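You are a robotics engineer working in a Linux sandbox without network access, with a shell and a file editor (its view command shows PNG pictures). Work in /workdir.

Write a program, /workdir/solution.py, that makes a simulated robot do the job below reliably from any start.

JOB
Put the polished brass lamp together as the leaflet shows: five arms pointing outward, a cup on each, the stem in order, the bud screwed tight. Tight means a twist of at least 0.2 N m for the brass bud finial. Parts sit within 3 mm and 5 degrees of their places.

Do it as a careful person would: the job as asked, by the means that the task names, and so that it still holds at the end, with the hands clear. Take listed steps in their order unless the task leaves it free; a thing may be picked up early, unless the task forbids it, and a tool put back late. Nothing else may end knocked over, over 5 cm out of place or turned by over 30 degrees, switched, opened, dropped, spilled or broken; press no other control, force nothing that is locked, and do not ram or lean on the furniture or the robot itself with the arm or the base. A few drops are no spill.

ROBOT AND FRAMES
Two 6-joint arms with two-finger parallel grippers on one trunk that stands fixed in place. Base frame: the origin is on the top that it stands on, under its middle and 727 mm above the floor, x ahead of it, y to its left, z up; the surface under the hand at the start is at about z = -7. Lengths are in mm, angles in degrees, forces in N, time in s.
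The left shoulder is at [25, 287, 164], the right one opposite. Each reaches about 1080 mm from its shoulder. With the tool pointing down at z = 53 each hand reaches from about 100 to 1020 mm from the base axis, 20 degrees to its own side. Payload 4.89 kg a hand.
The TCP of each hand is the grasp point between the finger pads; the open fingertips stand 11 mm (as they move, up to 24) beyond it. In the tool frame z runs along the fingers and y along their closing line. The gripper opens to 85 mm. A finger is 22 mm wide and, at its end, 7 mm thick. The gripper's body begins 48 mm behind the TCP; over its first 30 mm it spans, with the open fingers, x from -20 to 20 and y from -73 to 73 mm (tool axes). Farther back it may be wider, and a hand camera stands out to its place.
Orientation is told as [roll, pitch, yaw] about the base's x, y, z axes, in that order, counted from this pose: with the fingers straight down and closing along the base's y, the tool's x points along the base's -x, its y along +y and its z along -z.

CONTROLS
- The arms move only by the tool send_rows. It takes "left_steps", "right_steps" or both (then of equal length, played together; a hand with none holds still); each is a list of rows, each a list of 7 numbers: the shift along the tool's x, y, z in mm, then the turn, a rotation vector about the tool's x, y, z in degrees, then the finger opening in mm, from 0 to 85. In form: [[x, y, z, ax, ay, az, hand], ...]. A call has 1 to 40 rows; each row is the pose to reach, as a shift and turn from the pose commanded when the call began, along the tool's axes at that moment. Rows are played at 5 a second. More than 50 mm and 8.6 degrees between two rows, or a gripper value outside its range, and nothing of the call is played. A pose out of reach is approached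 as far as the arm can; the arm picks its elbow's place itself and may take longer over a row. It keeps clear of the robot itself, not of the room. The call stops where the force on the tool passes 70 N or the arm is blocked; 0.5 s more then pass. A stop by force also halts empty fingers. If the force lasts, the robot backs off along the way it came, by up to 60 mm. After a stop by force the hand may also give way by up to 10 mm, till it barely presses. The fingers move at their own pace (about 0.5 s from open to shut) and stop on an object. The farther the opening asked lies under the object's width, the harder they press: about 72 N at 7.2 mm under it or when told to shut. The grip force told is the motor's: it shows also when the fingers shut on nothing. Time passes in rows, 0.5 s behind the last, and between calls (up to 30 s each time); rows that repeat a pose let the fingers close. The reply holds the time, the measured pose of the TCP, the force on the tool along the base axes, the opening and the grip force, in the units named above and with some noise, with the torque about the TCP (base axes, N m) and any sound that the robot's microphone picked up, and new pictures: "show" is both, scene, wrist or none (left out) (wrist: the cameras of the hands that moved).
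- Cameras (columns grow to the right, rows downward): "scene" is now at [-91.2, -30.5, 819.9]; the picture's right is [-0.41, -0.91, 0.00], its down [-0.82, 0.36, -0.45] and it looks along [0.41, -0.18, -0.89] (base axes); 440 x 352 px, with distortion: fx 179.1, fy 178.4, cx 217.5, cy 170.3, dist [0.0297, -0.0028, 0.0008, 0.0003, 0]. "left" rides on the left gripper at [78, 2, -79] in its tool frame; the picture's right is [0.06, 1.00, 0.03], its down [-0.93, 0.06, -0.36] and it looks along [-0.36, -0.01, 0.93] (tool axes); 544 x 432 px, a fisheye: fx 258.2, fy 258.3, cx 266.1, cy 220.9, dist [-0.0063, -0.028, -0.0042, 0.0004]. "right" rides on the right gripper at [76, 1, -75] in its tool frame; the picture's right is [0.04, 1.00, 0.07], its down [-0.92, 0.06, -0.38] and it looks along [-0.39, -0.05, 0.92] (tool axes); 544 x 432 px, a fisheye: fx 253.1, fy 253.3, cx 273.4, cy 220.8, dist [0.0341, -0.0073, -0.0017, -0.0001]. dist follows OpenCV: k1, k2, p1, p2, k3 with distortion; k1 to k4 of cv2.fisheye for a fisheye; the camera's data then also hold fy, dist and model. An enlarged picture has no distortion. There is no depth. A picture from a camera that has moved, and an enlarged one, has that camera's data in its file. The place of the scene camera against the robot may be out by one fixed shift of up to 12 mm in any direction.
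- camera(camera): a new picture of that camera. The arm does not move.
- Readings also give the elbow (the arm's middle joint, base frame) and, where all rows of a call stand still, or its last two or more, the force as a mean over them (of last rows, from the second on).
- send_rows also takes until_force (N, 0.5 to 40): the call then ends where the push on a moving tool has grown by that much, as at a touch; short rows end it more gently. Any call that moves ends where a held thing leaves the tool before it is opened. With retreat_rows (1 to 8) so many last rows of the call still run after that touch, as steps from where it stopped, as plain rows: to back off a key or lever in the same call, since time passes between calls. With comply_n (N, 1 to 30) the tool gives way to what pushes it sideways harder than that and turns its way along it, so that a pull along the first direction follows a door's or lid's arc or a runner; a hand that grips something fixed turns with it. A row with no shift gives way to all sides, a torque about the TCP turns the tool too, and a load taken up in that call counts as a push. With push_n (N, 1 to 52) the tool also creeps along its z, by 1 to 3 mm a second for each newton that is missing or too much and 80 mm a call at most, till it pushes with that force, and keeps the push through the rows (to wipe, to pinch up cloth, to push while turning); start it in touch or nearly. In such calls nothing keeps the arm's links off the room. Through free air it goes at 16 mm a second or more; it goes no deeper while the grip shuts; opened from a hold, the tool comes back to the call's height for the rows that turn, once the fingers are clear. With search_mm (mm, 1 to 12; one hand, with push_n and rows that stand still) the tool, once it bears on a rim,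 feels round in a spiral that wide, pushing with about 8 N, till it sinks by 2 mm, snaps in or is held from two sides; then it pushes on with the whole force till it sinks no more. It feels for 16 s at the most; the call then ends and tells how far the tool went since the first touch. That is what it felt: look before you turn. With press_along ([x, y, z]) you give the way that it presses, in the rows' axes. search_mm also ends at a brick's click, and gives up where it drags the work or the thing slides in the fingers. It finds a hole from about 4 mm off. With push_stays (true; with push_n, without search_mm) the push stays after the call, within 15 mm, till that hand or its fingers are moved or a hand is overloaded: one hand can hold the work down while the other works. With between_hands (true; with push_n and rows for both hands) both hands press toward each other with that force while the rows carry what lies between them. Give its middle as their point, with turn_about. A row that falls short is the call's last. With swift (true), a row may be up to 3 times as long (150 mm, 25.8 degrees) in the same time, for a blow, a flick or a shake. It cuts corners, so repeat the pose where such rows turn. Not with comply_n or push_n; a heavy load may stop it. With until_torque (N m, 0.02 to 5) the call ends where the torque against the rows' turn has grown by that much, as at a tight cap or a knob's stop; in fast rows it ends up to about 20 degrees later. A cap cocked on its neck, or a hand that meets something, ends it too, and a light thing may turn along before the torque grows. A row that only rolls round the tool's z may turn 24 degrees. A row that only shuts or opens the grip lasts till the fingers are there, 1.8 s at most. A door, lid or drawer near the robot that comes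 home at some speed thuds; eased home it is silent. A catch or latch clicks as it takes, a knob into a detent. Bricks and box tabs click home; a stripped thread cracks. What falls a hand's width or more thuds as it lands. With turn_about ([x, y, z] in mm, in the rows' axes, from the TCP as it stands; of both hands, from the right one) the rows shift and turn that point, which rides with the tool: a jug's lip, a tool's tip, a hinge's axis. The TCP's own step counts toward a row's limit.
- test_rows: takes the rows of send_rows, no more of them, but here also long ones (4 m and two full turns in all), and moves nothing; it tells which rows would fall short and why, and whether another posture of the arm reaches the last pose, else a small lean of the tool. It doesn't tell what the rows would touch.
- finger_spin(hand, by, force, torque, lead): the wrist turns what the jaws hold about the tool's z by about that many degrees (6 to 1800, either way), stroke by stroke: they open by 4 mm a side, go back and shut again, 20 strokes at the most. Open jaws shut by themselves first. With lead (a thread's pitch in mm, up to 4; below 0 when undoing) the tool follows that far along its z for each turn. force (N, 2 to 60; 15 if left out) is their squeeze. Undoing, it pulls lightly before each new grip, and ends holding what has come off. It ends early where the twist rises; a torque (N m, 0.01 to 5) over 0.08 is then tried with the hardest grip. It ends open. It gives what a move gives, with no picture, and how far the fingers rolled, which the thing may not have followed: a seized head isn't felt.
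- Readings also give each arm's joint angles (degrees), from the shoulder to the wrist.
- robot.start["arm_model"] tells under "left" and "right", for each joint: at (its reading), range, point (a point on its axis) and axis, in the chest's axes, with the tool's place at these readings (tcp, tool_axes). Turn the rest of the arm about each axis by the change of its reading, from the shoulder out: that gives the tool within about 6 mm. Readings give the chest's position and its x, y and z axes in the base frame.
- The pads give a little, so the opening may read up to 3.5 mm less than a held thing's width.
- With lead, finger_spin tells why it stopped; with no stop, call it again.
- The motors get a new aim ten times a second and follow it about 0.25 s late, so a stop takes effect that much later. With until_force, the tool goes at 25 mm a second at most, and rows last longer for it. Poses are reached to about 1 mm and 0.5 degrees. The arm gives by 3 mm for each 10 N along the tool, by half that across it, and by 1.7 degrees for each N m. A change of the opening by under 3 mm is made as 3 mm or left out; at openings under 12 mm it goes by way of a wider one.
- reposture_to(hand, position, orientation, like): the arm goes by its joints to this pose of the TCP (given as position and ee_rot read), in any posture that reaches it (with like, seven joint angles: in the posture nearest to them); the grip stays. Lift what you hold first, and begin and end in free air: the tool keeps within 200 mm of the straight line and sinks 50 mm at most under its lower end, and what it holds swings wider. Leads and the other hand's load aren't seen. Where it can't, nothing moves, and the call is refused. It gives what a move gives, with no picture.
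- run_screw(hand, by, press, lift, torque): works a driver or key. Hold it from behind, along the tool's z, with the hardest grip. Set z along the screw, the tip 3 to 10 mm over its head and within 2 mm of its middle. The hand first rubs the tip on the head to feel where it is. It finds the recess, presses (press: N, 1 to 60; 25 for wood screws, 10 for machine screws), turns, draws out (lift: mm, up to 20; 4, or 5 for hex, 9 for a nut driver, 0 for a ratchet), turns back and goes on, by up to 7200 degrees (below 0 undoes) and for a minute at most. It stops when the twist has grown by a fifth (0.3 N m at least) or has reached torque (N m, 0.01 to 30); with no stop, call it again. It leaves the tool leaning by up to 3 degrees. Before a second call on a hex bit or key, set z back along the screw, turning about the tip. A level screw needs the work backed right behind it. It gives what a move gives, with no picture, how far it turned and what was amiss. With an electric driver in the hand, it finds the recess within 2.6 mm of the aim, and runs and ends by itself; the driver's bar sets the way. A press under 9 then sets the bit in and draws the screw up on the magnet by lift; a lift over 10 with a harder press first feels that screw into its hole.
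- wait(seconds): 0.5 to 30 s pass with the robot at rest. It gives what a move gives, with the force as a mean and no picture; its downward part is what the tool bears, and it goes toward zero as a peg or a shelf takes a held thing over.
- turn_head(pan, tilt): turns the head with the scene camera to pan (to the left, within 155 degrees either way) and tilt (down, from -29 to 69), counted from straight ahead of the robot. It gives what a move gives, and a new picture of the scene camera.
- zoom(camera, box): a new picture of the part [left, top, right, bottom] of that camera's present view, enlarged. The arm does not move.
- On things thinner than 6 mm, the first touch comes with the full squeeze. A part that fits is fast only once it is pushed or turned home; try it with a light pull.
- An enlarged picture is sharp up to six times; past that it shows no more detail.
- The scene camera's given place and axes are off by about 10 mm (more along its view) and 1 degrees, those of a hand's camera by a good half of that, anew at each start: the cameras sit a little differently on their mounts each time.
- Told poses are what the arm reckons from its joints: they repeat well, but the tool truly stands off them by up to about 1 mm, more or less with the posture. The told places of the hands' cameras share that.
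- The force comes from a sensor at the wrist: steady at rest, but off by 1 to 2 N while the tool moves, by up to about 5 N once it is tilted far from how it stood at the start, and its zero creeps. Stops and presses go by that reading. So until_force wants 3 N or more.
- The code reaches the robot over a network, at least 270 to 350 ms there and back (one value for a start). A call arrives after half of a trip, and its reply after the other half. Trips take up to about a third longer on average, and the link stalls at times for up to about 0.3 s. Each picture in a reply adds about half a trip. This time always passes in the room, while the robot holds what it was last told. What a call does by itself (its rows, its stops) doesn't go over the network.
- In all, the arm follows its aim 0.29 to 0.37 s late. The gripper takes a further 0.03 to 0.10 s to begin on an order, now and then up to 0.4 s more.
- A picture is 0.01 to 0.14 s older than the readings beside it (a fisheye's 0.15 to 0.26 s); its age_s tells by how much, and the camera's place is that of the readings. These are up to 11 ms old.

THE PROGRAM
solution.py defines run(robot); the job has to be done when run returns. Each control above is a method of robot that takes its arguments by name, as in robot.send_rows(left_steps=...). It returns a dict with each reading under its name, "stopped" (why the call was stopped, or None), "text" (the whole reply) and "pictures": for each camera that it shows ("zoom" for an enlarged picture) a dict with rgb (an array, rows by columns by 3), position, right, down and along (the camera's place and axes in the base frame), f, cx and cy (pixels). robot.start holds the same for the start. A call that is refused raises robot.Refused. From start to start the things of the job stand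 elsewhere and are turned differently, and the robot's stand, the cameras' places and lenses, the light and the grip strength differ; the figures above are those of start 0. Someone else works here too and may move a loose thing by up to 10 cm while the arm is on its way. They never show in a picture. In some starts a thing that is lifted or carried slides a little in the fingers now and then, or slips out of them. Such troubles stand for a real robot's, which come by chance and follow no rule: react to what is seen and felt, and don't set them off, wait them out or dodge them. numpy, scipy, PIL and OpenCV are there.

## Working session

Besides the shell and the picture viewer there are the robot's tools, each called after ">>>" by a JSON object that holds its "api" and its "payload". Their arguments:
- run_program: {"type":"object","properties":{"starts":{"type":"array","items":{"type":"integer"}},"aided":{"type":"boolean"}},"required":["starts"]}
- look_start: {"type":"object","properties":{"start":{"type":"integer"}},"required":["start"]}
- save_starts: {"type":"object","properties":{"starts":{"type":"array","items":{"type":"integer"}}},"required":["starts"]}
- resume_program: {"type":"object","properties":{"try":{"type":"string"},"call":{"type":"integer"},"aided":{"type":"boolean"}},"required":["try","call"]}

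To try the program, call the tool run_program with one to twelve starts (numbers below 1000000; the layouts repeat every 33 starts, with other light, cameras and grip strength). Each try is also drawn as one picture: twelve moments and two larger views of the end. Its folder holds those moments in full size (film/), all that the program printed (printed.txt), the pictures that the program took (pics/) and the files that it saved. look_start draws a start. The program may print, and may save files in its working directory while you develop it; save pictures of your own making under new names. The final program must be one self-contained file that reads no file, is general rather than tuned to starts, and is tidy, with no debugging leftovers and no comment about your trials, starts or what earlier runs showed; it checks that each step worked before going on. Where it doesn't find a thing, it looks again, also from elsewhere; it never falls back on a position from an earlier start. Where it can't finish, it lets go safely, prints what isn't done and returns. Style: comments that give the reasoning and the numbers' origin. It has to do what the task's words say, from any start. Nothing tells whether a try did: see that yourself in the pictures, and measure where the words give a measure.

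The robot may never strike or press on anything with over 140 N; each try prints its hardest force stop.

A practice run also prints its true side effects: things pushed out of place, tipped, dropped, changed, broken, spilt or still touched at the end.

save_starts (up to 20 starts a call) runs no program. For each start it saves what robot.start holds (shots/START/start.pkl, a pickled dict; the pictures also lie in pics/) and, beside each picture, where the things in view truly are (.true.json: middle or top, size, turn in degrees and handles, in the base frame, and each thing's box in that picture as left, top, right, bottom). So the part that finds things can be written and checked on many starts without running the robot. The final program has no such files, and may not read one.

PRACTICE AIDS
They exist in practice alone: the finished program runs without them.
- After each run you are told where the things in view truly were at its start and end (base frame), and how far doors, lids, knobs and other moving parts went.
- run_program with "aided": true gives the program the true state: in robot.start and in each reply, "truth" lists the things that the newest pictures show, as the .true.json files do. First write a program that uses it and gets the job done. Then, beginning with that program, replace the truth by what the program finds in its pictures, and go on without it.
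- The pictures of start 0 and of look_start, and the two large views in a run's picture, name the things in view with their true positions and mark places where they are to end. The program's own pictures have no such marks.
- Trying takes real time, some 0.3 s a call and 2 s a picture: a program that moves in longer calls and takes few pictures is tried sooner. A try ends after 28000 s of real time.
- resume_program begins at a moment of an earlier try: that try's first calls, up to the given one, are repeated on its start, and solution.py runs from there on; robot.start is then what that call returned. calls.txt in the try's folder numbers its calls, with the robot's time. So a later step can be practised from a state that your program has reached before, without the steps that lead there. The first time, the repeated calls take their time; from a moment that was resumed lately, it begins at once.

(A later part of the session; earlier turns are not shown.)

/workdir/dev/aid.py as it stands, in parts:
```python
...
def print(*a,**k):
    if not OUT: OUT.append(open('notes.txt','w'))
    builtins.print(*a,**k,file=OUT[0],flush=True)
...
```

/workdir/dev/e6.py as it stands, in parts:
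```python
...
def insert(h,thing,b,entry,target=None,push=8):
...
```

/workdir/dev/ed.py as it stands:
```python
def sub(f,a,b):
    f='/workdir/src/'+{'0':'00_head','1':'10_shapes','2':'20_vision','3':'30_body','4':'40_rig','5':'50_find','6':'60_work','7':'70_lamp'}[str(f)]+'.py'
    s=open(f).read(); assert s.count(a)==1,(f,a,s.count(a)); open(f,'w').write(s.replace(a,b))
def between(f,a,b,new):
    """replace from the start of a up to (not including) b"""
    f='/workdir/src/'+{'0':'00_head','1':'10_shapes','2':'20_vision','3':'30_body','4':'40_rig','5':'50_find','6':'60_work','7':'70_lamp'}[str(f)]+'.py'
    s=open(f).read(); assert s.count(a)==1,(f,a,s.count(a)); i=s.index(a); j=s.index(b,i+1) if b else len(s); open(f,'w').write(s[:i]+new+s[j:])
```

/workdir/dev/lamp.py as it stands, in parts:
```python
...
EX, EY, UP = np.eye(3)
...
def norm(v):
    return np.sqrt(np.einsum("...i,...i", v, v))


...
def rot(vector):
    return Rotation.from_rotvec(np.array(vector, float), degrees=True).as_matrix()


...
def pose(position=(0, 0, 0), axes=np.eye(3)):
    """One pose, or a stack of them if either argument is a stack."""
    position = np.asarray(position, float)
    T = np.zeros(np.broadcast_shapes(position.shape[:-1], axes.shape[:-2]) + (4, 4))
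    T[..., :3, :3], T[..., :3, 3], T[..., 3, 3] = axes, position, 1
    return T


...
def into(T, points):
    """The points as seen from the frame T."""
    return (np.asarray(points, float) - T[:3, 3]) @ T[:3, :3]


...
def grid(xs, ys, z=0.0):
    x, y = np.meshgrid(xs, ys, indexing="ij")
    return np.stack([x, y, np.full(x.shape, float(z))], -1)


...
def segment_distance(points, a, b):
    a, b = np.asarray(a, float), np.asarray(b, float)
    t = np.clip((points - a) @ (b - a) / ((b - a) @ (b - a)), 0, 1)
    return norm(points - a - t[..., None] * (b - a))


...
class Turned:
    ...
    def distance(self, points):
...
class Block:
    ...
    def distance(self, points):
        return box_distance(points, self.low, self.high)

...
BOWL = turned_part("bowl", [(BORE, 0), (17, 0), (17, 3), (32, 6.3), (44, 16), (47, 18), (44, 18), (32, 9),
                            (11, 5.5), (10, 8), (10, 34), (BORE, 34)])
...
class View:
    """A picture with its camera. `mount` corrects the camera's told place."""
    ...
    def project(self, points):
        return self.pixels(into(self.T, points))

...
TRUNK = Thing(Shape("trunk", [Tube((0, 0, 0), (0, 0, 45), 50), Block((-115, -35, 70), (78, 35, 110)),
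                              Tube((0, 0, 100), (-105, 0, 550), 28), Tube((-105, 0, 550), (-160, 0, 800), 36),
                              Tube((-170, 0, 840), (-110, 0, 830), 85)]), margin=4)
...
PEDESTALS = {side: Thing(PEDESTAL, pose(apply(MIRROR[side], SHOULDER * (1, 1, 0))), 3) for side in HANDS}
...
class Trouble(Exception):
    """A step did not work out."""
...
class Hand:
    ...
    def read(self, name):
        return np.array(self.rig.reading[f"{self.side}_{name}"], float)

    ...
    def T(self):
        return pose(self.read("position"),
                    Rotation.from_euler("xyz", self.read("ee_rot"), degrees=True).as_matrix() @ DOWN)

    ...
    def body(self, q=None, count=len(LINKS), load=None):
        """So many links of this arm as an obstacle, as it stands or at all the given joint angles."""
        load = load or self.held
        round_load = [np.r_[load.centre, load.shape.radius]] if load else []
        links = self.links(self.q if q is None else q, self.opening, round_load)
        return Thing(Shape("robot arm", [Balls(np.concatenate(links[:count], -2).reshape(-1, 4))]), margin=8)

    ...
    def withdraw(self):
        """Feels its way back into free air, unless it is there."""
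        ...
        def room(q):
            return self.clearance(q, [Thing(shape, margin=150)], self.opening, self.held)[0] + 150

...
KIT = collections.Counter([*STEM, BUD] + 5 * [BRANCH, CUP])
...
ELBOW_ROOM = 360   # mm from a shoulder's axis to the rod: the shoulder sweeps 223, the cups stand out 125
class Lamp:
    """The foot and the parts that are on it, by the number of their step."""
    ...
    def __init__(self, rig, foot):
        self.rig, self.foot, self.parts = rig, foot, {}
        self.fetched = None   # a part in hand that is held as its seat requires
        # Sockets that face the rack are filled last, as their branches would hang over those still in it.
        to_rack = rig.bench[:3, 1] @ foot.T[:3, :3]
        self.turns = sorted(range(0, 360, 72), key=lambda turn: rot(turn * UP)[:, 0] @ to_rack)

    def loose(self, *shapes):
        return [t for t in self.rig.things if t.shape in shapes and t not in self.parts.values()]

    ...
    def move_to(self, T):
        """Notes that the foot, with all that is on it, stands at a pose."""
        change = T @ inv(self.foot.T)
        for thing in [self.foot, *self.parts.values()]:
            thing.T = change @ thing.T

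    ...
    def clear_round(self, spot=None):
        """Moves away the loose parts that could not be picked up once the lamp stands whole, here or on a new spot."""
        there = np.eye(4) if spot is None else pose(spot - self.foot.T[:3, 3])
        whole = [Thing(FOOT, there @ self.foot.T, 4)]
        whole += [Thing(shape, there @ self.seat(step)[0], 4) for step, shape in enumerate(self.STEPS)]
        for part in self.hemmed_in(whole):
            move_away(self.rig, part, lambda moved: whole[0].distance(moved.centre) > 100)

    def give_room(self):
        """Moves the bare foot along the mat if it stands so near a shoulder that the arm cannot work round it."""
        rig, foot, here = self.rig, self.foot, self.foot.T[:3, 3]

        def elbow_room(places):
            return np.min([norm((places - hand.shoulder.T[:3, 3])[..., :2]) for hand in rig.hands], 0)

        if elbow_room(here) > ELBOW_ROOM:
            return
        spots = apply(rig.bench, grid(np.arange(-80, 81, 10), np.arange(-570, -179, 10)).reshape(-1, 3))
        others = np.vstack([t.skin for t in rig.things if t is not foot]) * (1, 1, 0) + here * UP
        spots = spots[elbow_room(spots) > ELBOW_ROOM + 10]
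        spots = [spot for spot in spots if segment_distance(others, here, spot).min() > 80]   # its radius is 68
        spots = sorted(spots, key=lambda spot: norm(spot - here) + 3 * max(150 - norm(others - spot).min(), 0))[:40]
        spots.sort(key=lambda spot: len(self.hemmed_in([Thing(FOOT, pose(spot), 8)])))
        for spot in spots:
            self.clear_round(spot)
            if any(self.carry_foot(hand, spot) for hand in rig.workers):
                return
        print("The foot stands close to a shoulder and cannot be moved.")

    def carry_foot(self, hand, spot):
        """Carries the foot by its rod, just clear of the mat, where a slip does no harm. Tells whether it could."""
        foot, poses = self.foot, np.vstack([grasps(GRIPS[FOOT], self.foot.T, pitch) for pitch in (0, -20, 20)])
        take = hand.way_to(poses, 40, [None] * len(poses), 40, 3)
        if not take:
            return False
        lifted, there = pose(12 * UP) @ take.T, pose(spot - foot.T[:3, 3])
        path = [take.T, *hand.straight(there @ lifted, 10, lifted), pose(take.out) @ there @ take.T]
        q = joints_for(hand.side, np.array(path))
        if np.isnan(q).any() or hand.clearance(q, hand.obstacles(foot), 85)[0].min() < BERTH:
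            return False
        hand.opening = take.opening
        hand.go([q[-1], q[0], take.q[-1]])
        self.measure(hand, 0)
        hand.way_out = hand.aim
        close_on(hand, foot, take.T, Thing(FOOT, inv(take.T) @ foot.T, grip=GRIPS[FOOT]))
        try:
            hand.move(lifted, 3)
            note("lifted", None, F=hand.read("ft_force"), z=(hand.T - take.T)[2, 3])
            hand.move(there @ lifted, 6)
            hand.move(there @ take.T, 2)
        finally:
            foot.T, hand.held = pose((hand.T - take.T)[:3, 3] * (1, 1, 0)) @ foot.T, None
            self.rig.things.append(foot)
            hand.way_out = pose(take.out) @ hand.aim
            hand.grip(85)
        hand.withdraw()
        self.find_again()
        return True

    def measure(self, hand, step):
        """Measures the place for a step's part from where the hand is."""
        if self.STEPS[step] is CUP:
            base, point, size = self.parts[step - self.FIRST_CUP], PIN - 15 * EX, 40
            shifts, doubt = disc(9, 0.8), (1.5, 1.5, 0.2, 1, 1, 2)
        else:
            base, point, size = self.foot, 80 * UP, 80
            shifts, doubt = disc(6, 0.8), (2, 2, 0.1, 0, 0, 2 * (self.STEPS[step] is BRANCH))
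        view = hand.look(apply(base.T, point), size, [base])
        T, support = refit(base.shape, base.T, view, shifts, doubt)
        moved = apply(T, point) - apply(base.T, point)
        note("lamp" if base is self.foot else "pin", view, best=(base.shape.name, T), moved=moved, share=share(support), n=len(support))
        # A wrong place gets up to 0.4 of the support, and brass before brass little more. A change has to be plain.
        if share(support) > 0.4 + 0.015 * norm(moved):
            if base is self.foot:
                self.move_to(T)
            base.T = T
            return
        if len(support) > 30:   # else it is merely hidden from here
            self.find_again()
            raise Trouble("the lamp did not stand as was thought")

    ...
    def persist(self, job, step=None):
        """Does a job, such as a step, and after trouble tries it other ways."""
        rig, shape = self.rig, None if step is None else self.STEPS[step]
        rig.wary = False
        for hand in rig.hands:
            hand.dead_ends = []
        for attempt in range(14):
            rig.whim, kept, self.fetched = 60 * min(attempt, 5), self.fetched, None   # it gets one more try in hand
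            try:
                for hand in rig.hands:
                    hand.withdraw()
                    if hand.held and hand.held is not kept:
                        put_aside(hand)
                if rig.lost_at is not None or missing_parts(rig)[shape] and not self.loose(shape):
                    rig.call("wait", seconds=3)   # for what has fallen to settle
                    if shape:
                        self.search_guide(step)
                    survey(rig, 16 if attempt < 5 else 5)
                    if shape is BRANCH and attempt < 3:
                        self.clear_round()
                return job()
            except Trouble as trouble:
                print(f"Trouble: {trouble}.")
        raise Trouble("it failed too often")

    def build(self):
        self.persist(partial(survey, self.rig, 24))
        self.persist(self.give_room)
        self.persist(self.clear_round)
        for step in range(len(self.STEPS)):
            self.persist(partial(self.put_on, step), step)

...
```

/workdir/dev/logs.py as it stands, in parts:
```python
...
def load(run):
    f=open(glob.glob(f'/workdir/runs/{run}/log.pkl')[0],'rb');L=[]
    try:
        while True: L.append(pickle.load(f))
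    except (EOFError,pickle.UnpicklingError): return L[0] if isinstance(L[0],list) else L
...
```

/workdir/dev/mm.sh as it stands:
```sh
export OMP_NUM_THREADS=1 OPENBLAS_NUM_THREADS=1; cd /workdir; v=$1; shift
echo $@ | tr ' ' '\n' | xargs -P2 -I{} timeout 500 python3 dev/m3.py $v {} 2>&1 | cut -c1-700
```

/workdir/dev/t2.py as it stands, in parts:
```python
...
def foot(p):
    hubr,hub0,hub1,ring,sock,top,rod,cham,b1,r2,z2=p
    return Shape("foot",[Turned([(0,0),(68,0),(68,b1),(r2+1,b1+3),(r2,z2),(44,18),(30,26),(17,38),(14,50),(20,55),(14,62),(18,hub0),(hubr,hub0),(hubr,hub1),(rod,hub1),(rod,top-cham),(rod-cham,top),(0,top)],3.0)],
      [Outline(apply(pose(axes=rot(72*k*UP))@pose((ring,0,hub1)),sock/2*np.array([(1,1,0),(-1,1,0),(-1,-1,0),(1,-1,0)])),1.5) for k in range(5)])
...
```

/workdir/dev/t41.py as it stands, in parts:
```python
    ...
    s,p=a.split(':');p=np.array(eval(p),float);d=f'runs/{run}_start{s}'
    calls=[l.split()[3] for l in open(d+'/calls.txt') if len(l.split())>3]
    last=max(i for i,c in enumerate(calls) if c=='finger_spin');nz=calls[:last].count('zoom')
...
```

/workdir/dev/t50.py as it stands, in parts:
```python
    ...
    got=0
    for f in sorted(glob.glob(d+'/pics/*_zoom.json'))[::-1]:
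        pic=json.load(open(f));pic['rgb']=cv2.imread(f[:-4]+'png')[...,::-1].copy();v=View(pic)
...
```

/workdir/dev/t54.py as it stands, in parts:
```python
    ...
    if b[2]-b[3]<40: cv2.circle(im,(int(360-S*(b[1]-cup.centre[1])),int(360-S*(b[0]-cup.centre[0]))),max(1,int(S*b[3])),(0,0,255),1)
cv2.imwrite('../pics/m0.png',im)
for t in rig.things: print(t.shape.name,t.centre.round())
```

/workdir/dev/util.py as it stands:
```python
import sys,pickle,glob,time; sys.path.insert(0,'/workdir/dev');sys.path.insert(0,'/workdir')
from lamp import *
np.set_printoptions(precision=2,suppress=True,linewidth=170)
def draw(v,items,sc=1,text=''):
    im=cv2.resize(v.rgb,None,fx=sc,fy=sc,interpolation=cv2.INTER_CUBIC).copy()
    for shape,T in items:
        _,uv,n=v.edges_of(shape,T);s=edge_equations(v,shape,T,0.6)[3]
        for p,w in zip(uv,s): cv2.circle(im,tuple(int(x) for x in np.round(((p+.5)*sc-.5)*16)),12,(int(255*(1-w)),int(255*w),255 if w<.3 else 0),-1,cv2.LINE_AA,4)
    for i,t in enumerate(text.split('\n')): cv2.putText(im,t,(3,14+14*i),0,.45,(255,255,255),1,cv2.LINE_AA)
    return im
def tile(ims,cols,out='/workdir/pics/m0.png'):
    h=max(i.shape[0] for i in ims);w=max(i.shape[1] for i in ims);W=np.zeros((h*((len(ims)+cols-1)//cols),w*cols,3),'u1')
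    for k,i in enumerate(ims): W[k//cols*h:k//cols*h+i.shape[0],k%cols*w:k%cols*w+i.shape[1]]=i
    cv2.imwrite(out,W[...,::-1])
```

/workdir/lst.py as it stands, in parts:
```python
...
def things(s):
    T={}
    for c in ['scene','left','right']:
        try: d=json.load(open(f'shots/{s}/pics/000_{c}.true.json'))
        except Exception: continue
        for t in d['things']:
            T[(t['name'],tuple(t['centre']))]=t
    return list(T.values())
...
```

```bash
cd /workdir; sed -n 58,100p runs/054_start16506/calls.txt | tr '\n' ';'; echo; cat > dev/t56.py <<'E'
import sys,glob,json;sys.path.insert(0,'dev')
from logs import *
d='runs/054_start16506'
P={'old':(263,510,85),'aim':(415,524,85),'end':(372,459,85)}
calls=[l.split() for l in open(d+'/calls.txt') if len(l.split())>3]
zt=[c[:3] for c in calls if c[3]=='zoom']
F=sorted(glob.glob(d+'/pics/*_zoom.json'));T=[]
for f,c in zip(F,zt):
    if not 62<=int(c[0])<=94: continue
    pic=json.load(open(f));pic['rgb']=cv2.imread(f[:-4]+'png')[...,::-1].copy();v=View(pic)
    g=grid(np.arange(150,600,4),np.arange(300,850,4)).reshape(-1,3)+(0,0,81)
    print(f[-13:],c,'looks at',g[norm(v.project(g)-np.array(v.size)/2).argmin()])
    im=v.rgb[...,::-1].copy()
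    for k,p in P.items():
        u=v.project(np.array(p,float))
        if np.abs(u).max()<3000: cv2.putText(im,k,tuple(u.astype(int).tolist()),0,1,(255,255,255),2)
    im=cv2.resize(im,(300,300));cv2.putText(im,c[0],(4,20),0,.7,(255,255,0),2);T.append(im)
while len(T)%4: T.append(0*T[0])
cv2.imwrite('pics/m0.png',np.vstack([np.hstack(T[i:i+4]) for i in range(0,len(T),4)]))
E
python3 dev/t56.py
```

```text
58 164.2 s send_rows;59 165.5 s send_rows;60 170.3 s send_rows;61 174.5 s send_rows;62 174.8 s zoom;63 178.0 s send_rows;64 179.6 s send_rows;65 181.7 s send_rows;66 188.9 s send_rows;67 191.3 s send_rows;68 192.8 s send_rows;69 195.6 s send_rows;70 199.6 s send_rows;71 199.8 s zoom;72 200.4 s zoom;73 208.5 s send_rows;74 208.8 s zoom;75 210.4 s send_rows;76 211.7 s send_rows;77 215.9 s send_rows;78 217.4 s send_rows;79 221.4 s send_rows;80 227.4 s send_rows;81 230.2 s send_rows;82 230.5 s zoom;83 234.7 s send_rows;84 235.0 s zoom;85 236.1 s zoom;86 238.6 s send_rows;87 238.9 s zoom;88 239.5 s zoom;89 244.2 s send_rows;90 246.2 s send_rows;91 246.5 s zoom;92 249.6 s send_rows;93 249.9 s zoom;94 250.9 s zoom;95 253.3 s send_rows;96 254.7 s send_rows;97 257.2 s send_rows;98 258.9 s send_rows;99 260.3 s send_rows;100 261.7 s send_rows;
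082_zoom.json ['62', '174.8', 's'] looks at [270. 508.  81.]
093_zoom.json ['71', '199.8', 's'] looks at [442. 416.  81.]
094_zoom.json ['72', '200.4', 's'] looks at [434. 452.  81.]
096_zoom.json ['74', '208.8', 's'] looks at [478. 756.  81.]
106_zoom.json ['82', '230.5', 's'] looks at [438. 492.  81.]
108_zoom.json ['84', '235.0', 's'] looks at [570. 556.  81.]
109_zoom.json ['85', '236.1', 's'] looks at [430. 456.  81.]
111_zoom.json ['87', '238.9', 's'] looks at [446. 420.  81.]
112_zoom.json ['88', '239.5', 's'] looks at [370. 464.  81.]
116_zoom.json ['91', '246.5', 's'] looks at [382. 504.  81.]
118_zoom.json ['93', '249.9', 's'] looks at [522. 576.  81.]
119_zoom.json ['94', '250.9', 's'] looks at [374. 468.  81.]
```

View /workdir/pics/m0.png

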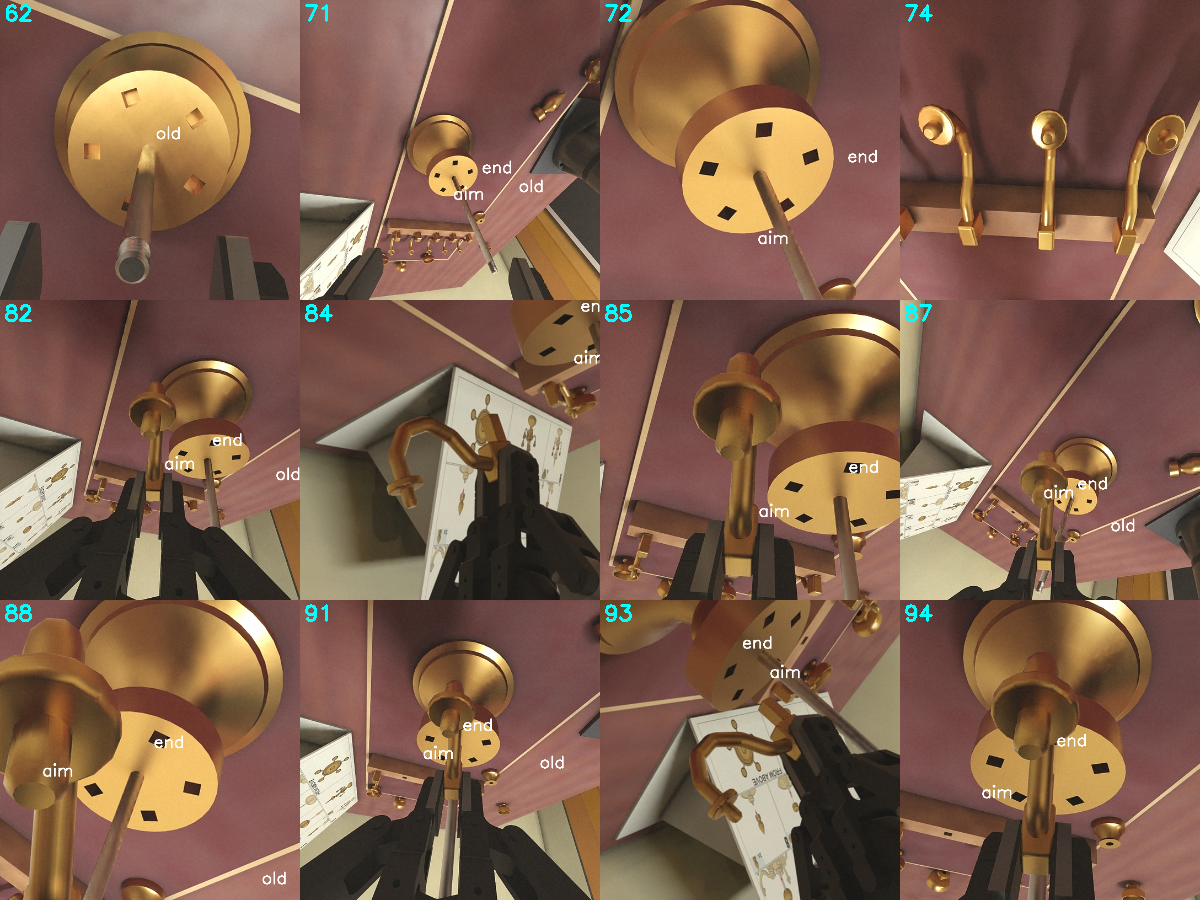

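```bash
cd /workdir; grep -l "did not stand as was thought" runs/0*/printed.txt runs/0*/notes.txt; for f in $(grep -l "did not stand as was thought" runs/0*/notes.txt); do echo $f; awk '/ placed /{n++} / refound /{r=$0} /did not stand/{print n+0, substr(r,1,130)}' $f | head -3; done; cat dev/m3.py
```

```text
runs/054_start16506/printed.txt
runs/017_start39/notes.txt
runs/021_start55/notes.txt
runs/034_start72/notes.txt
runs/017_start39/notes.txt
16 294 1562s refound best=foot [427.6 447.9 1.8 t0.0 h-83.6] moved=[-0.31 0.36 -0.03] share=0.54
16 297 1580s refound best=foot [427.4 447.5 1.6 t0.0 h-83.2] moved=[-0.21 -0.49 -0.15] share=0.457
16 305 1643s refound best=foot [427.6 447.2 1.5 t0.0 h-83.0] moved=[0.23 -0.29 -0.12] share=0.467
runs/021_start55/notes.txt
13 192 1254s refound best=foot [245.5 -55.7 0.5 t0.0 h-14.8] moved=[-1.52 1.33 -0.00] share=0.635
14 202 1313s refound best=foot [245.1 -55.6 0.5 t0.0 h-14.8] moved=[-0.46 0.07 -0.00] share=0.604
14 205 1329s refound best=foot [244.8 -55.6 0.5 t0.0 h-14.8] moved=[-0.31 -0.02 -0.00] share=0.61
runs/034_start72/notes.txt
3 84 371s refound best=foot [412.0 554.2 1.5 t0.0 h-8.7] moved=[-0.33 0.82 0.01] share=0.659
3 88 397s refound best=foot [412.0 554.2 1.5 t0.0 h-8.7] moved=[0.06 0.00 0.00] share=0.689
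3 104 484s refound best=foot [411.6 554.2 1.5 t0.0 h-8.8] moved=[-0.46 0.02 0.01] share=0.642
# kinematic mock of the whole build with perfect perception
from replay import *
import lamp as M
_route=Hand.route;_c=M.close_on
_ld=M.lay_down;FALL=sys.argv[1]=='f'
class Stop(Exception): pass
def run1(n,verbose=False):
    rig=rig_true(n%33);m=rig.robot;ev=["-"]
    for s in KIT-collections.Counter(t.shape for t in rig.things):
        spot=free_spots(rig,s,rot(88*EX) if s is BUD else None)[3];rig.things.append(Thing(s,pose(spot[:3,3],rot(n*77.*UP)@spot[:3,:3])))
    def route(h,goal):
        try: return _route(h,goal)
        except NoWay:
            ev.append(str((h.side[0],h.q[:3].astype(int).tolist(),goal.astype(int).tolist())).replace(' ',''));dump(rig,n)
            if sum(e[0]=='(' for e in ev)>8: raise Stop
            raise
    Hand.route=route
    def nt(tag,view=None,**k):
        if tag=='pick': ev.append(k['side'][0]+k['part'][:5]+'%d'%(180-angle(k['T'][:3,2],UP)+.5)+('!%d'%k['cost'] if k['cost']>600 else '')+'!ROUGH'*(k['pitch'] is None))
        if tag=='lifted': ev.append('FOOT')
    def mh(h):
        if h.held.shape is BRANCH:
            t=Thing(BRANCH,h.T@h.held.T)
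            if not rig.face(t.centre,*side_on(t),hands=[h.other],beside=True): ev.append('NOSIDE')
        return True
    def insp(s,h,step):
        p=s.parts[step]
        if p.shape is BUD and not rig.face(p.centre,around(p.centre,[260],[30,45]),0,[p]): ev.append("NOBUD")
        if p.shape is BRANCH and not rig.face(p.centre,*side_on(p),[p]): ev.append('NOINSP')
    rig.holes={i:pose(t.T[:3,3],axes_along(UP,t.T[:3,0])) for i,t in enumerate(rig.things) if t.shape is BRANCH}
    r=np.random.default_rng(n);drops=[0];rig.random=np.random.default_rng(n//33)
    def fall(hand,t):
        k=r.integers(3);H=pose(t.T[:3,3],axes_along(UP,t.T[:3,0]));ev[-1]='| K%d'%k;rig.forget(t);t=Thing(BRANCH,H@STANCES[1])
        for _ in range(200*(k>0)):
            sg=r.choice([-1,1])
            if k==1: T=H@pose((10,-sg*r.uniform(8,18),8),rot(sg*r.uniform(0,20)*UP)@rot(25*EY)@rot(sg*80*EX))
            else:
                T=pose(t.centre+np.r_[r.uniform(-60,60,2),0],rot(r.uniform(0,360)*UP)@rot(sg*83*EX))@pose(-BRANCH.centre);T=settled(rig.bench,BRANCH,T,T[:3,3]+1e5*UP)
            if all(o.distance(Thing(BRANCH,T).skin).min()+o.margin>(-3 if k==1 else 0) for o in rig.things+rig.room[1:3]): t.T=T;break
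        rig.things.append(t);rig.lost_at=t.centre;raise Trouble('DROP')
    def pr(s):
        if 'DROP' in s: return
        ev.append('<'+s[9:]+'>');dump(rig,n)
        if sum(e[0]=='<' for e in ev)>5: raise Stop
    M.note=nt;M.look_again=lambda h,p:np.zeros(3);M.measure_held=mh;M.print=pr
    def co(hand,part,tool,load):
        if FALL and part.pegged and drops[0]<=len(L.parts): drops[0]=len(L.parts)+1;fall(hand,part)
        m.width=load.grip.width;ev[-1]+='C'*any(load.grip is g for g in BY_THE_CORNER)+'P'*(load.grip is BY_THE_PLATE);_c(hand,part,tool,load)
    M.close_on=co;M.lower_onto=lambda h,seat,e,r=1:h.move(tool_for(h,seat))
    def ld(hand):
        s=hand.held;T=hand.T@s.T;_ld(hand);T=pose(rig.lost_at,T[:3,:3] if s.shape is not BRANCH else rot(heading(T[:,0])*UP)@rot(83*EX))@pose(-s.shape.centre)
        rig.things.append(Thing(s.shape,settled(rig.bench,s.shape,T,T[:3,3]+1e5*UP)));rig.lost_at=None
    M.lay_down=ld;M.survey=lambda rig,n:setattr(rig,"lost_at",None);Rig.lose=lambda s,p:None
    if FALL: Lamp.build=lambda s:([s.persist(j) for j in (s.give_room,s.clear_round)],[s.persist(partial(s.put_on,k),k) for k in range(5)])
    Lamp.measure=lambda *a:None;Lamp.search_guide=lambda *a:None;m.finger_spin=lambda **k:dict(m.r,stopped="rose to the torque",**{"fingers rolled":1900});Lamp.inspect=insp;Lamp.find_again=lambda s:ev.append(str(into(rig.bench,s.foot.T[:3,3])[:2].round()))
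    t0=time.time();L=Lamp(rig,rig.foot)
    try: L.build();L.stand_back();r='ok'
    except (Trouble,Stop) as e: r='FAIL'
    picks=len([e for e in ev if e[0] in 'lr'])
    print(n,r,picks,'%.0fs'%(time.time()-t0),' '.join(ev if verbose or r!='ok' or picks>21 else [e for e in ev if e[0] not in 'lr' or '!' in e]),flush=True)
for n in sys.argv[2:]: run1(int(n),sys.argv[1] in 'vf')
```

```bash
cd /workdir/dev; python3 - <<'E'
from ed import *
sub(7,'''        self.fetched = None   # a part in hand that is held as its seat requires
''','''        self.fetched = None       # a part in hand that is held as its seat requires
        self.site = foot.centre   # where room was last made for the lamp
''')
sub(7,'''        """Moves the bare foot along the mat if it stands so near a shoulder that the arm cannot work round it."""''',
'''        """Moves the foot along the mat if it stands so near a shoulder that the arm cannot work round it."""''')
sub(7,'''        if elbow_room(here) > ELBOW_ROOM:
''','''        if elbow_room(here) > ELBOW_ROOM or self.STEPS.index(BOWL) in self.parts:   # which covers the rod
''')
sub(7,"np.vstack([t.skin for t in rig.things if t is not foot])","np.vstack([t.skin for t in self.loose(*KIT) + [TRUNK]])")
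sub(7,"        rig, foot, here = self.rig, self.foot, self.foot.T[:3, 3]\n","        rig, here = self.rig, self.foot.T[:3, 3]\n")
sub(7,'''            foot.T, hand.held = pose((hand.T - take.T)[:3, 3] * (1, 1, 0)) @ foot.T, None
            self.rig.things.append(foot)
            hand.way_out = pose(take.out) @ hand.aim
''','''            self.move_to(pose((hand.T - take.T)[:3, 3] * (1, 1, 0)) @ foot.T)
            self.rig.things.append(foot)
            hand.held, hand.way_out = None, pose(take.out) @ hand.aim
''')
sub(7,'''    def measure(self, hand, step):''','''    def make_room(self):
        """Sees to it that the lamp can be finished where it stands."""
        self.give_room()
        self.clear_round()
        self.site = self.foot.centre

    def measure(self, hand, step):''')
sub(7,'''# it gets one more try in hand
            try:
                for hand in rig.hands:
                    hand.withdraw()
                    if hand.held and hand.held is not kept:
''','''# it gets one more try in hand
            if attempt == 7:   # from here on, it makes do with the room that there is
                self.site = self.foot.centre
            displaced = shape and norm(self.foot.centre - self.site) > 15   # far more than fitting a part drags it
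            try:
                for hand in rig.hands:
                    hand.withdraw()
                    if hand.held and (displaced or hand.held is not kept):
''')
sub(7,'''                        self.clear_round()
                return job()''','''                        self.clear_round()
                if displaced:
                    self.make_room()
                return job()''')
sub(7,'''        self.persist(self.give_room)
        self.persist(self.clear_round)
''','''        self.persist(self.make_room)
''')
s=open('m3.py').read()
s=s.replace("    t0=time.time();L=Lamp(rig,rig.foot)\n",'''    t0=time.time();L=Lamp(rig,rig.foot)
    if sys.argv[1] in 'mM':
        rr=np.random.default_rng(n+1000);when=[0 if sys.argv[1]=='m' else int(rr.integers(1,15))]
        def meas(s,hand,step):
            if step!=when[0] or not hand.held: return
            when[0]=-1;own=[s.foot,*s.parts.values()];sk=np.vstack([t.skin for t in own]);ok=[]
            obs=[t for t in rig.things+rig.room[1:3] if t not in own]+[TRUNK,*PEDESTALS.values()]+[h.body() for h in rig.hands]
            for _ in range(60):
                d=rr.uniform(50,100)*rot(rr.uniform(0,360)*UP)@EX
                if abs(into(rig.bench,s.foot.T[:3,3]+d)[0])<135 and all(o.distance(sk[::3]+d).min()>3 for o in obs): ok.append(d)
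                if len(ok)==3: break
            if not ok: ev.append('NOMOVE');return
            er=lambda d:min(norm((s.foot.T[:3,3]+d-h.shoulder.T[:3,3])[:2]) for h in rig.hands)
            d=min(ok,key=er) if n//33%2==0 else ok[0]
            ev.append('MOVED@%d%s:%d'%(step,into(rig.bench,s.foot.T[:3,3]+d)[:2].round(),er(d)));s.move_to(pose(d)@s.foot.T);raise Trouble('DROP')
        Lamp.measure=meas
''')
open('m3.py','w').write(s)
E
cd ..; cat src/*.py > dev/lamp.py; nproc; sh dev/mm.sh m 6 $(seq 0 5) $(seq 7 32) > pics/mock56.txt 2>&1; cut -c1-400 pics/mock56.txt
```

```text
2
Still running in the background as job /tmp/bash_jobs.1000/5b0d84c1b806 (pid 21403).
```

```bash
cd /workdir; cut -c1-420 pics/mock56.txt
```

```text
6 ok 18 47s - FOOT [  80. -270.] MOVED@0[  24. -227.]:339 NOSIDE FOOT [  50. -210.] [  50. -210.]
0 ok 18 67s - MOVED@0[ -68. -155.]:376 ('r',[117,-11,101],[88,28,83,55,124,114]) [ -68. -155.]
1 ok 20 72s - MOVED@0[ -85. -195.]:432 ('l',[15,10,88],[123,8,102,51,127,132]) NOSIDE [ -85. -195.]
2 ok 20 63s - MOVED@0[ -29. -177.]:432 [ -29. -177.]
3 ok 20 53s - MOVED@0[ -48. -298.]:306 <stands close to a shoulder and cannot be moved.> [ -48. -298.]
4 ok 18 70s - MOVED@0[ -26. -200.]:425 [ -26. -200.]
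5 ok 17 112s - MOVED@0[-102. -290.]:333 FOOT [ -80. -260.] [ -80. -260.]
7 ok 18 119s - rcolla20!ROUGH FOOT [ -70. -220.] MOVED@0[  -7. -195.]:426 [  -7. -195.]
8 ok 18 47s - MOVED@0[ -65. -197.]:395 [ -65. -197.]
9 ok 17 58s - MOVED@0[  74. -173.]:555 [  74. -173.]
10 ok 18 48s - MOVED@0[ -62. -223.]:393 [ -62. -223.]
12 ok 18 45s - MOVED@0[ -88. -205.]:427 [ -88. -205.]
11 ok 19 86s - MOVED@0[  52. -174.]:450 NOSIDE ('r',[46,35,99],[120,0,125,125,90,0]) ('r',[35,27,104],[120,0,125,125,90,0]) [  52. -174.]
13 ok 19 65s - MOVED@0[-125. -237.]:367 [-125. -237.]
14 ok 18 85s - MOVED@0[ -81. -261.]:321 FOOT [ -10. -280.] ('r',[1,-19,111],[-91,1,99,27,82,26]) NOSIDE [ -10. -280.]
15 ok 18 93s - FOOT [  60. -300.] MOVED@0[  29. -242.]:384 [  29. -242.]
16 ok 18 53s - MOVED@0[ -70. -190.]:381 [ -70. -190.]
17 ok 18 65s - MOVED@0[ -83. -133.]:431 [ -83. -133.]
18 ok 19 64s - MOVED@0[ -80. -249.]:374 [ -80. -249.]
19 ok 20 49s - MOVED@0[ -88. -219.]:376 rcolla20!ROUGH [ -88. -219.] lcup40!ROUGH
20 ok 18 38s - MOVED@0[ -64. -224.]:437 [ -64. -224.]
21 ok 17 65s - MOVED@0[ -58. -131.]:404 [ -58. -131.]
23 ok 21 64s - MOVED@0[ -48. -163.]:346 <stands close to a shoulder and cannot be moved.> [ -48. -163.]
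22 ok 21 157s - rcup30!ROUGH ('l',[12,3,85],[135,15,110,125,90,0]) MOVED@0[ -90. -212.]:356 ('l',[30,21,87],[125,13,109,59,130,71]) NOSIDE FOOT [ -30. -200.] [ -30. -200.]
24 ok 17 52s - NOMOVE [-128. -164.]
25 ok 18 49s - MOVED@0[  28. -130.]:495 rbud20!ROUGH [  28. -130.]
26 ok 18 65s - MOVED@0[-118. -247.]:324 FOOT [ -40. -260.] [ -40. -260.]
27 ok 19 51s - MOVED@0[  77. -211.]:533 [  77. -211.]
28 ok 18 62s - MOVED@0[  17. -132.]:426 [  17. -132.]
29 ok 19 56s - MOVED@0[ -81. -233.]:459 [ -81. -233.]
30 ok 17 69s - FOOT [ -20. -210.] MOVED@0[ -97. -166.]:360 [ -97. -166.]
31 ok 19 86s - MOVED@0[ -36. -190.]:430 ('l',[76,-1,117],[120,4,114,141,123,13]) [ -36. -190.]
32 ok 19 87s - MOVED@0[ -18. -206.]:420 ('l',[68,-7,79],[122,17,114,55,137,49]) NOSIDE [ -18. -206.]
```

```bash
cd /workdir/dev; python3 - <<'E'
from ed import *
sub(7,'''        spots = [spot for spot in spots if segment_distance(others, here, spot).min() > 80]   # its radius is 68
''','''        lane = min(80, norm(others - here).min() - 1)   # its radius is 68, and it may start close to something
        spots = [spot for spot in spots if segment_distance(others, here, spot).min() > lane]
''')
E
cd ..; cat src/*.py > dev/lamp.py; (sh dev/mm.sh m 3 23; sh dev/mm.sh M $(seq 0 32) 72 138 73 81 96) > pics/mock57.txt 2>&1
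```

```text
Still running in the background as job /tmp/bash_jobs.1000/d3175b540b0d (pid 21712).
```

```bash
cd /workdir; sed -E "s/\('[lr]',[^)]*\)/NW/g" pics/mock57.txt | cut -c1-520
```

```text
23 ok 20 66s - MOVED@0[ -48. -163.]:346 FOOT [ -80. -260.] [ -80. -260.]
3 ok 19 109s - MOVED@0[ -48. -298.]:306 FOOT [  60. -340.] [  60. -340.] NW
1 ok 20 46s - [-108. -243.] MOVED@13[ -82. -199.]:437
2 ok 19 52s - MOVED@9[ -22. -172.]:431 [ -22. -172.]
0 ok 19 126s - MOVED@3[  -5. -237.]:343 FOOT [  60. -190.] [  60. -190.]
3 ok 19 76s - MOVED@5[   1. -349.]:317 FOOT [  60. -340.] [  60. -340.]
4 ok 18 52s - [ -89. -181.] MOVED@11[ -29. -170.]:448
6 ok 18 43s - FOOT [  80. -270.] MOVED@8[  17. -247.]:323 FOOT [  50. -210.] [  50. -210.]
5 ok 17 64s - MOVED@7[ -80. -317.]:325 FOOT [ -80. -260.] [ -80. -260.]
8 ok 18 52s - MOVED@5[ -12. -244.]:406 [ -12. -244.]
9 ok 17 47s - [   9. -213.] MOVED@11[ -63. -249.]:425
7 ok 18 155s - rcolla20!ROUGH FOOT [ -70. -220.] MOVED@1[ -36. -286.]:335 FOOT [ -70. -220.] [ -70. -220.]
10 ok 18 48s - MOVED@10[  58. -281.]:427 [  58. -281.]
11 ok 19 75s - NOSIDE NW MOVED@5[ -62. -167.]:361 NW [ -62. -167.]
12 ok 17 66s - [-133. -237.] MOVED@11[ -76. -232.]:406
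13 ok 19 51s - MOVED@3[ -61. -304.]:458 [ -61. -304.]
14 ok 18 67s - NW NOSIDE MOVED@9[-105. -232.]:322 [-105. -232.]
16 ok 18 52s - MOVED@9[ -45. -239.]:366 [ -45. -239.]
15 ok 18 98s - FOOT [  60. -300.] MOVED@8[  11. -364.]:297 FOOT [  70. -320.] [  70. -320.]
17 ok 18 41s - [ -91. -185.] MOVED@14[ -64. -276.]:348
19 ok 20 52s - MOVED@5[ -78. -201.]:396 rcolla20!ROUGH [ -78. -201.] lcup40!ROUGH
18 ok 19 67s - [  -2. -268.] MOVED@13[  29. -344.]:362
20 ok 18 41s - [ -13. -245.] MOVED@12[ -85. -242.]:412
21 ok 19 69s - MOVED@3[-113. -244.]:374 [-113. -244.]
23 ok 21 49s - MOVED@4[ -35. -293.]:452 [ -35. -293.]
24 ok 18 65s - MOVED@8[ -98. -218.]:362 [ -98. -218.] NW
25 ok 18 40s - rbud20!ROUGH [  20. -187.] MOVED@11[ -25. -210.]:413
22 ok 21 193s - rcup30!ROUGH NW NW NW NOSIDE NW [ -13. -203.] MOVED@13[ -10. -290.]:347 NW
26 ok 19 41s - MOVED@9[ -94. -280.]:319 [ -94. -280.]
27 ok 18 38s - MOVED@9[ -76. -235.]:413 [ -76. -235.]
29 ok 18 45s - MOVED@8[ -85. -254.]:451 [ -85. -254.]
28 ok 18 47s - MOVED@9[ -19. -277.]:452 [ -19. -277.]
31 ok 18 38s - [ -31. -243.] MOVED@13[ -96. -315.]:302
30 ok 17 102s - FOOT [ -20. -210.] MOVED@6[ -77. -216.]:331 FOOT [ -20. -210.] [ -20. -210.]
32 ok 18 83s - MOVED@6[ -57. -313.]:319 FOOT [ -40. -250.] [ -40. -250.]
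138 ok 18 42s - FOOT [  80. -270.] MOVED@6[  -3. -312.]:280 FOOT [  80. -270.] [  80. -270.]
72 FAIL 18 79s - lball0 FOOT [  80. -270.] larm28 larm27 larm27 larm45 larm45 lbell38 lball38 lcolum0 lbowl0 lcolla0 rbud43 [  80. -270.] lcup0 MOVED@11[  15. -300.]:300 lcup0 lcup15 lcup30 lcup50!ROUGH lcup32 <the cup cannot be got at.> <the cup cannot be got at.> <the cup cannot be got at.> <the cup cannot be got at.> <the cup cannot be got at.> <the cup cannot be got at.>
81 ok 18 63s - FOOT [  30. -260.] MOVED@9[   4. -315.]:318 [   4. -315.]
73 ok 19 114s - rcolla20!ROUGH FOOT [ -70. -220.] MOVED@7[ -67. -293.]:311 FOOT [ -70. -220.] [ -70. -220.]
96 ok 17 108s - FOOT [ -20. -210.] MOVED@8[ -98. -270.]:276 FOOT [ -20. -210.] [ -20. -210.]
```

```bash
cd /workdir; cat build.sh; cat dev/aid.py | head -60; echo ----; cat dev/e19.py; echo ----; cat dev/e9.py; cat > dev/e56.py <<'E'

# test hook: room is made only late, as if the lamp had been found displaced
_ER=ELBOW_ROOM;ELBOW_ROOM=0;_meas=Lamp.measure
def _late(self,hand,step):
    global ELBOW_ROOM
    x=self.foot.T[0,3];k=0 if x>280 else 3 if x>235 else 8
    _meas(self,hand,step)
    if not ELBOW_ROOM and step==k:
        ELBOW_ROOM=_ER;self.site=self.site+50*EX;raise Trouble('TEST displaced')
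Lamp.measure=_late
E
sh build.sh dev/aid.py dev/e19.py dev/e56.py dev/e9.py; python3 -c "import ast;ast.parse(open('solution.py').read())"
```

```text
cd /workdir; cat src/*.py > dev/lamp.py; cat dev/lamp.py $@ > solution.py

# ---- development only
import pickle,time,traceback
np.set_printoptions(precision=2,suppress=True,linewidth=170)
import builtins
OUT=[]
def print(*a,**k):
    if not OUT: OUT.append(open('notes.txt','w'))
    builtins.print(*a,**k,file=OUT[0],flush=True)
LOG=[];LOGF=[];RIG=[None]
KIND={'branch lamp foot':FOOT,'brass lamp arm':BRANCH,'small oil cup':CUP,'brass bell piece':BELL,'brass ball piece':BALL,'brass column':COLUMN,'large oil bowl':BOWL,'brass collar':COLLAR,'brass bud finial':BUD}
def from_truth(rig,truth):
    if isinstance(truth,dict): truth=truth['things']
    C=np.array([a['centre'] for a in truth if 'arm' in a['name']]);d=C[-1]-C[0]
    z0=[t for t in truth if 'foot' in t['name']][0]['foot_top_z'][0]
    rig.set_bench(pose([*C.mean(0)[:2],z0],rot(heading(d)*UP)))
    for t in truth:
        s=KIND.get(t['name'])
        if s is None: continue
        R=rot((t['yaw']-18*(s is FOOT))*UP)
        if s is BRANCH: R=rig.bench[:3,:3]@rot(90*UP)@rot(t['tilt']*EY)
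        rig.things.append(Thing(s,pose(t['centre'],R)@pose(-s.centre),0 if t['tilt']<6 else 15))
def brief(v):
    if isinstance(v,tuple): return ' '.join(map(brief,v))
    if isinstance(v,np.ndarray) and v.shape==(4,4): return '[%.1f %.1f %.1f t%.1f h%.1f]'%(*v[:3,3],angle(v[:3,2],UP),heading(v[:,0]))
    if isinstance(v,np.ndarray): return '['+' '.join('%.2f'%x for x in v.ravel())+']'
    if isinstance(v,(float,np.floating)): return '%.3g'%v
    return str(v)
def note(tag,view=None,**k):
    rig=RIG[0];e=dict(tag=tag,**k)
    if view is not None:
        e.update(pic={**view.picture,'rgb':cv2.imencode('.png',view.rgb)[1]},mount=inv(view.told)@view.T,bench=rig.bench,
          things=[(t.shape.name,t.T) for t in rig.things],reading={a:b for a,b in rig.reading.items() if a not in('pictures','text','arm_model')},truth=TRUTH[0],
          held={h.side:h.held and (h.held.shape.name,h.held.T) for h in rig.hands})
    if not LOG: LOGF.append(open('log.pkl','wb'))
    pickle.dump(e,LOGF[0]);LOGF[0].flush();LOG.append(0);print(len(LOG)-1,'%.0fs'%rig.reading['time'],tag,' '.join(f'{a}={brief(b)}' for a,b in k.items()))
CAP=[3000];TRUTH=[None];_call=Rig.call;_init=Rig.__init__
def call(self,control,**a):
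    if self.reading['time']>CAP[0]: raise RuntimeError('time cap')
    r=_call(self,control,**a)
    if r.get('pictures'): TRUTH[0]=r.get('truth')
    if r.get('stopped') and 'as much as was asked' not in r['stopped']: print('   STOP',control,r['stopped'][:150])
    for l in r.get('text','').split('\n'):
        if 'sound' in l or 'heard' in l or 'leant' in l: print('   ',l)
    return r
def init(self,robot): RIG[0]=self;_init(self,robot)
Rig.call=call;Rig.__init__=init
def save(): import resource;print('real rss',resource.getrusage(0).ru_maxrss//1024)
def say(h,tag=''):
    r=h.rig.reading
    print(tag,'t',r['time'],h.T[:3,3],h.read('ee_rot'),'F',h.read('ft_force'),'M',h.read('wrist_torque'),'gap',h.read('finger_gap'),h.read('finger_force'),'|',r['stopped'],[l for l in r['text'].split('\n') if not l.startswith(('left_','right_','chest','head','time','stopped'))])
----
_route=Hand.route
def route(h,goal):
    try: return _route(h,goal)
    except NoWay:
        rig=h.rig
        e=dict(tag='noway',side=h.side,goal=goal,bench=rig.bench,opening=h.opening,trail=h.trail,things=[(t.shape.name,t.T) for t in rig.things],reading={a:b for a,b in rig.reading.items() if a not in('pictures','text','arm_model')},held={x.side:x.held and (x.held.shape.name,x.held.T) for x in rig.hands})
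        pickle.dump(e,LOGF[0]);LOGF[0].flush();LOG.append(0)
        print(len(LOG)-1,'%.0fs'%rig.reading['time'],'noway',h.side,h.q.round(),'->',goal.round(),'other',h.other.q.round(),[f.name for f in traceback.extract_stack()[-6:-1]])
        raise
Hand.route=route
----
_run=run
def run(robot):
    t0=time.time()
    try: _run(robot)
    except Exception: print(traceback.format_exc())
    print('real',time.time()-t0,'cpu',time.process_time())
    save()
```

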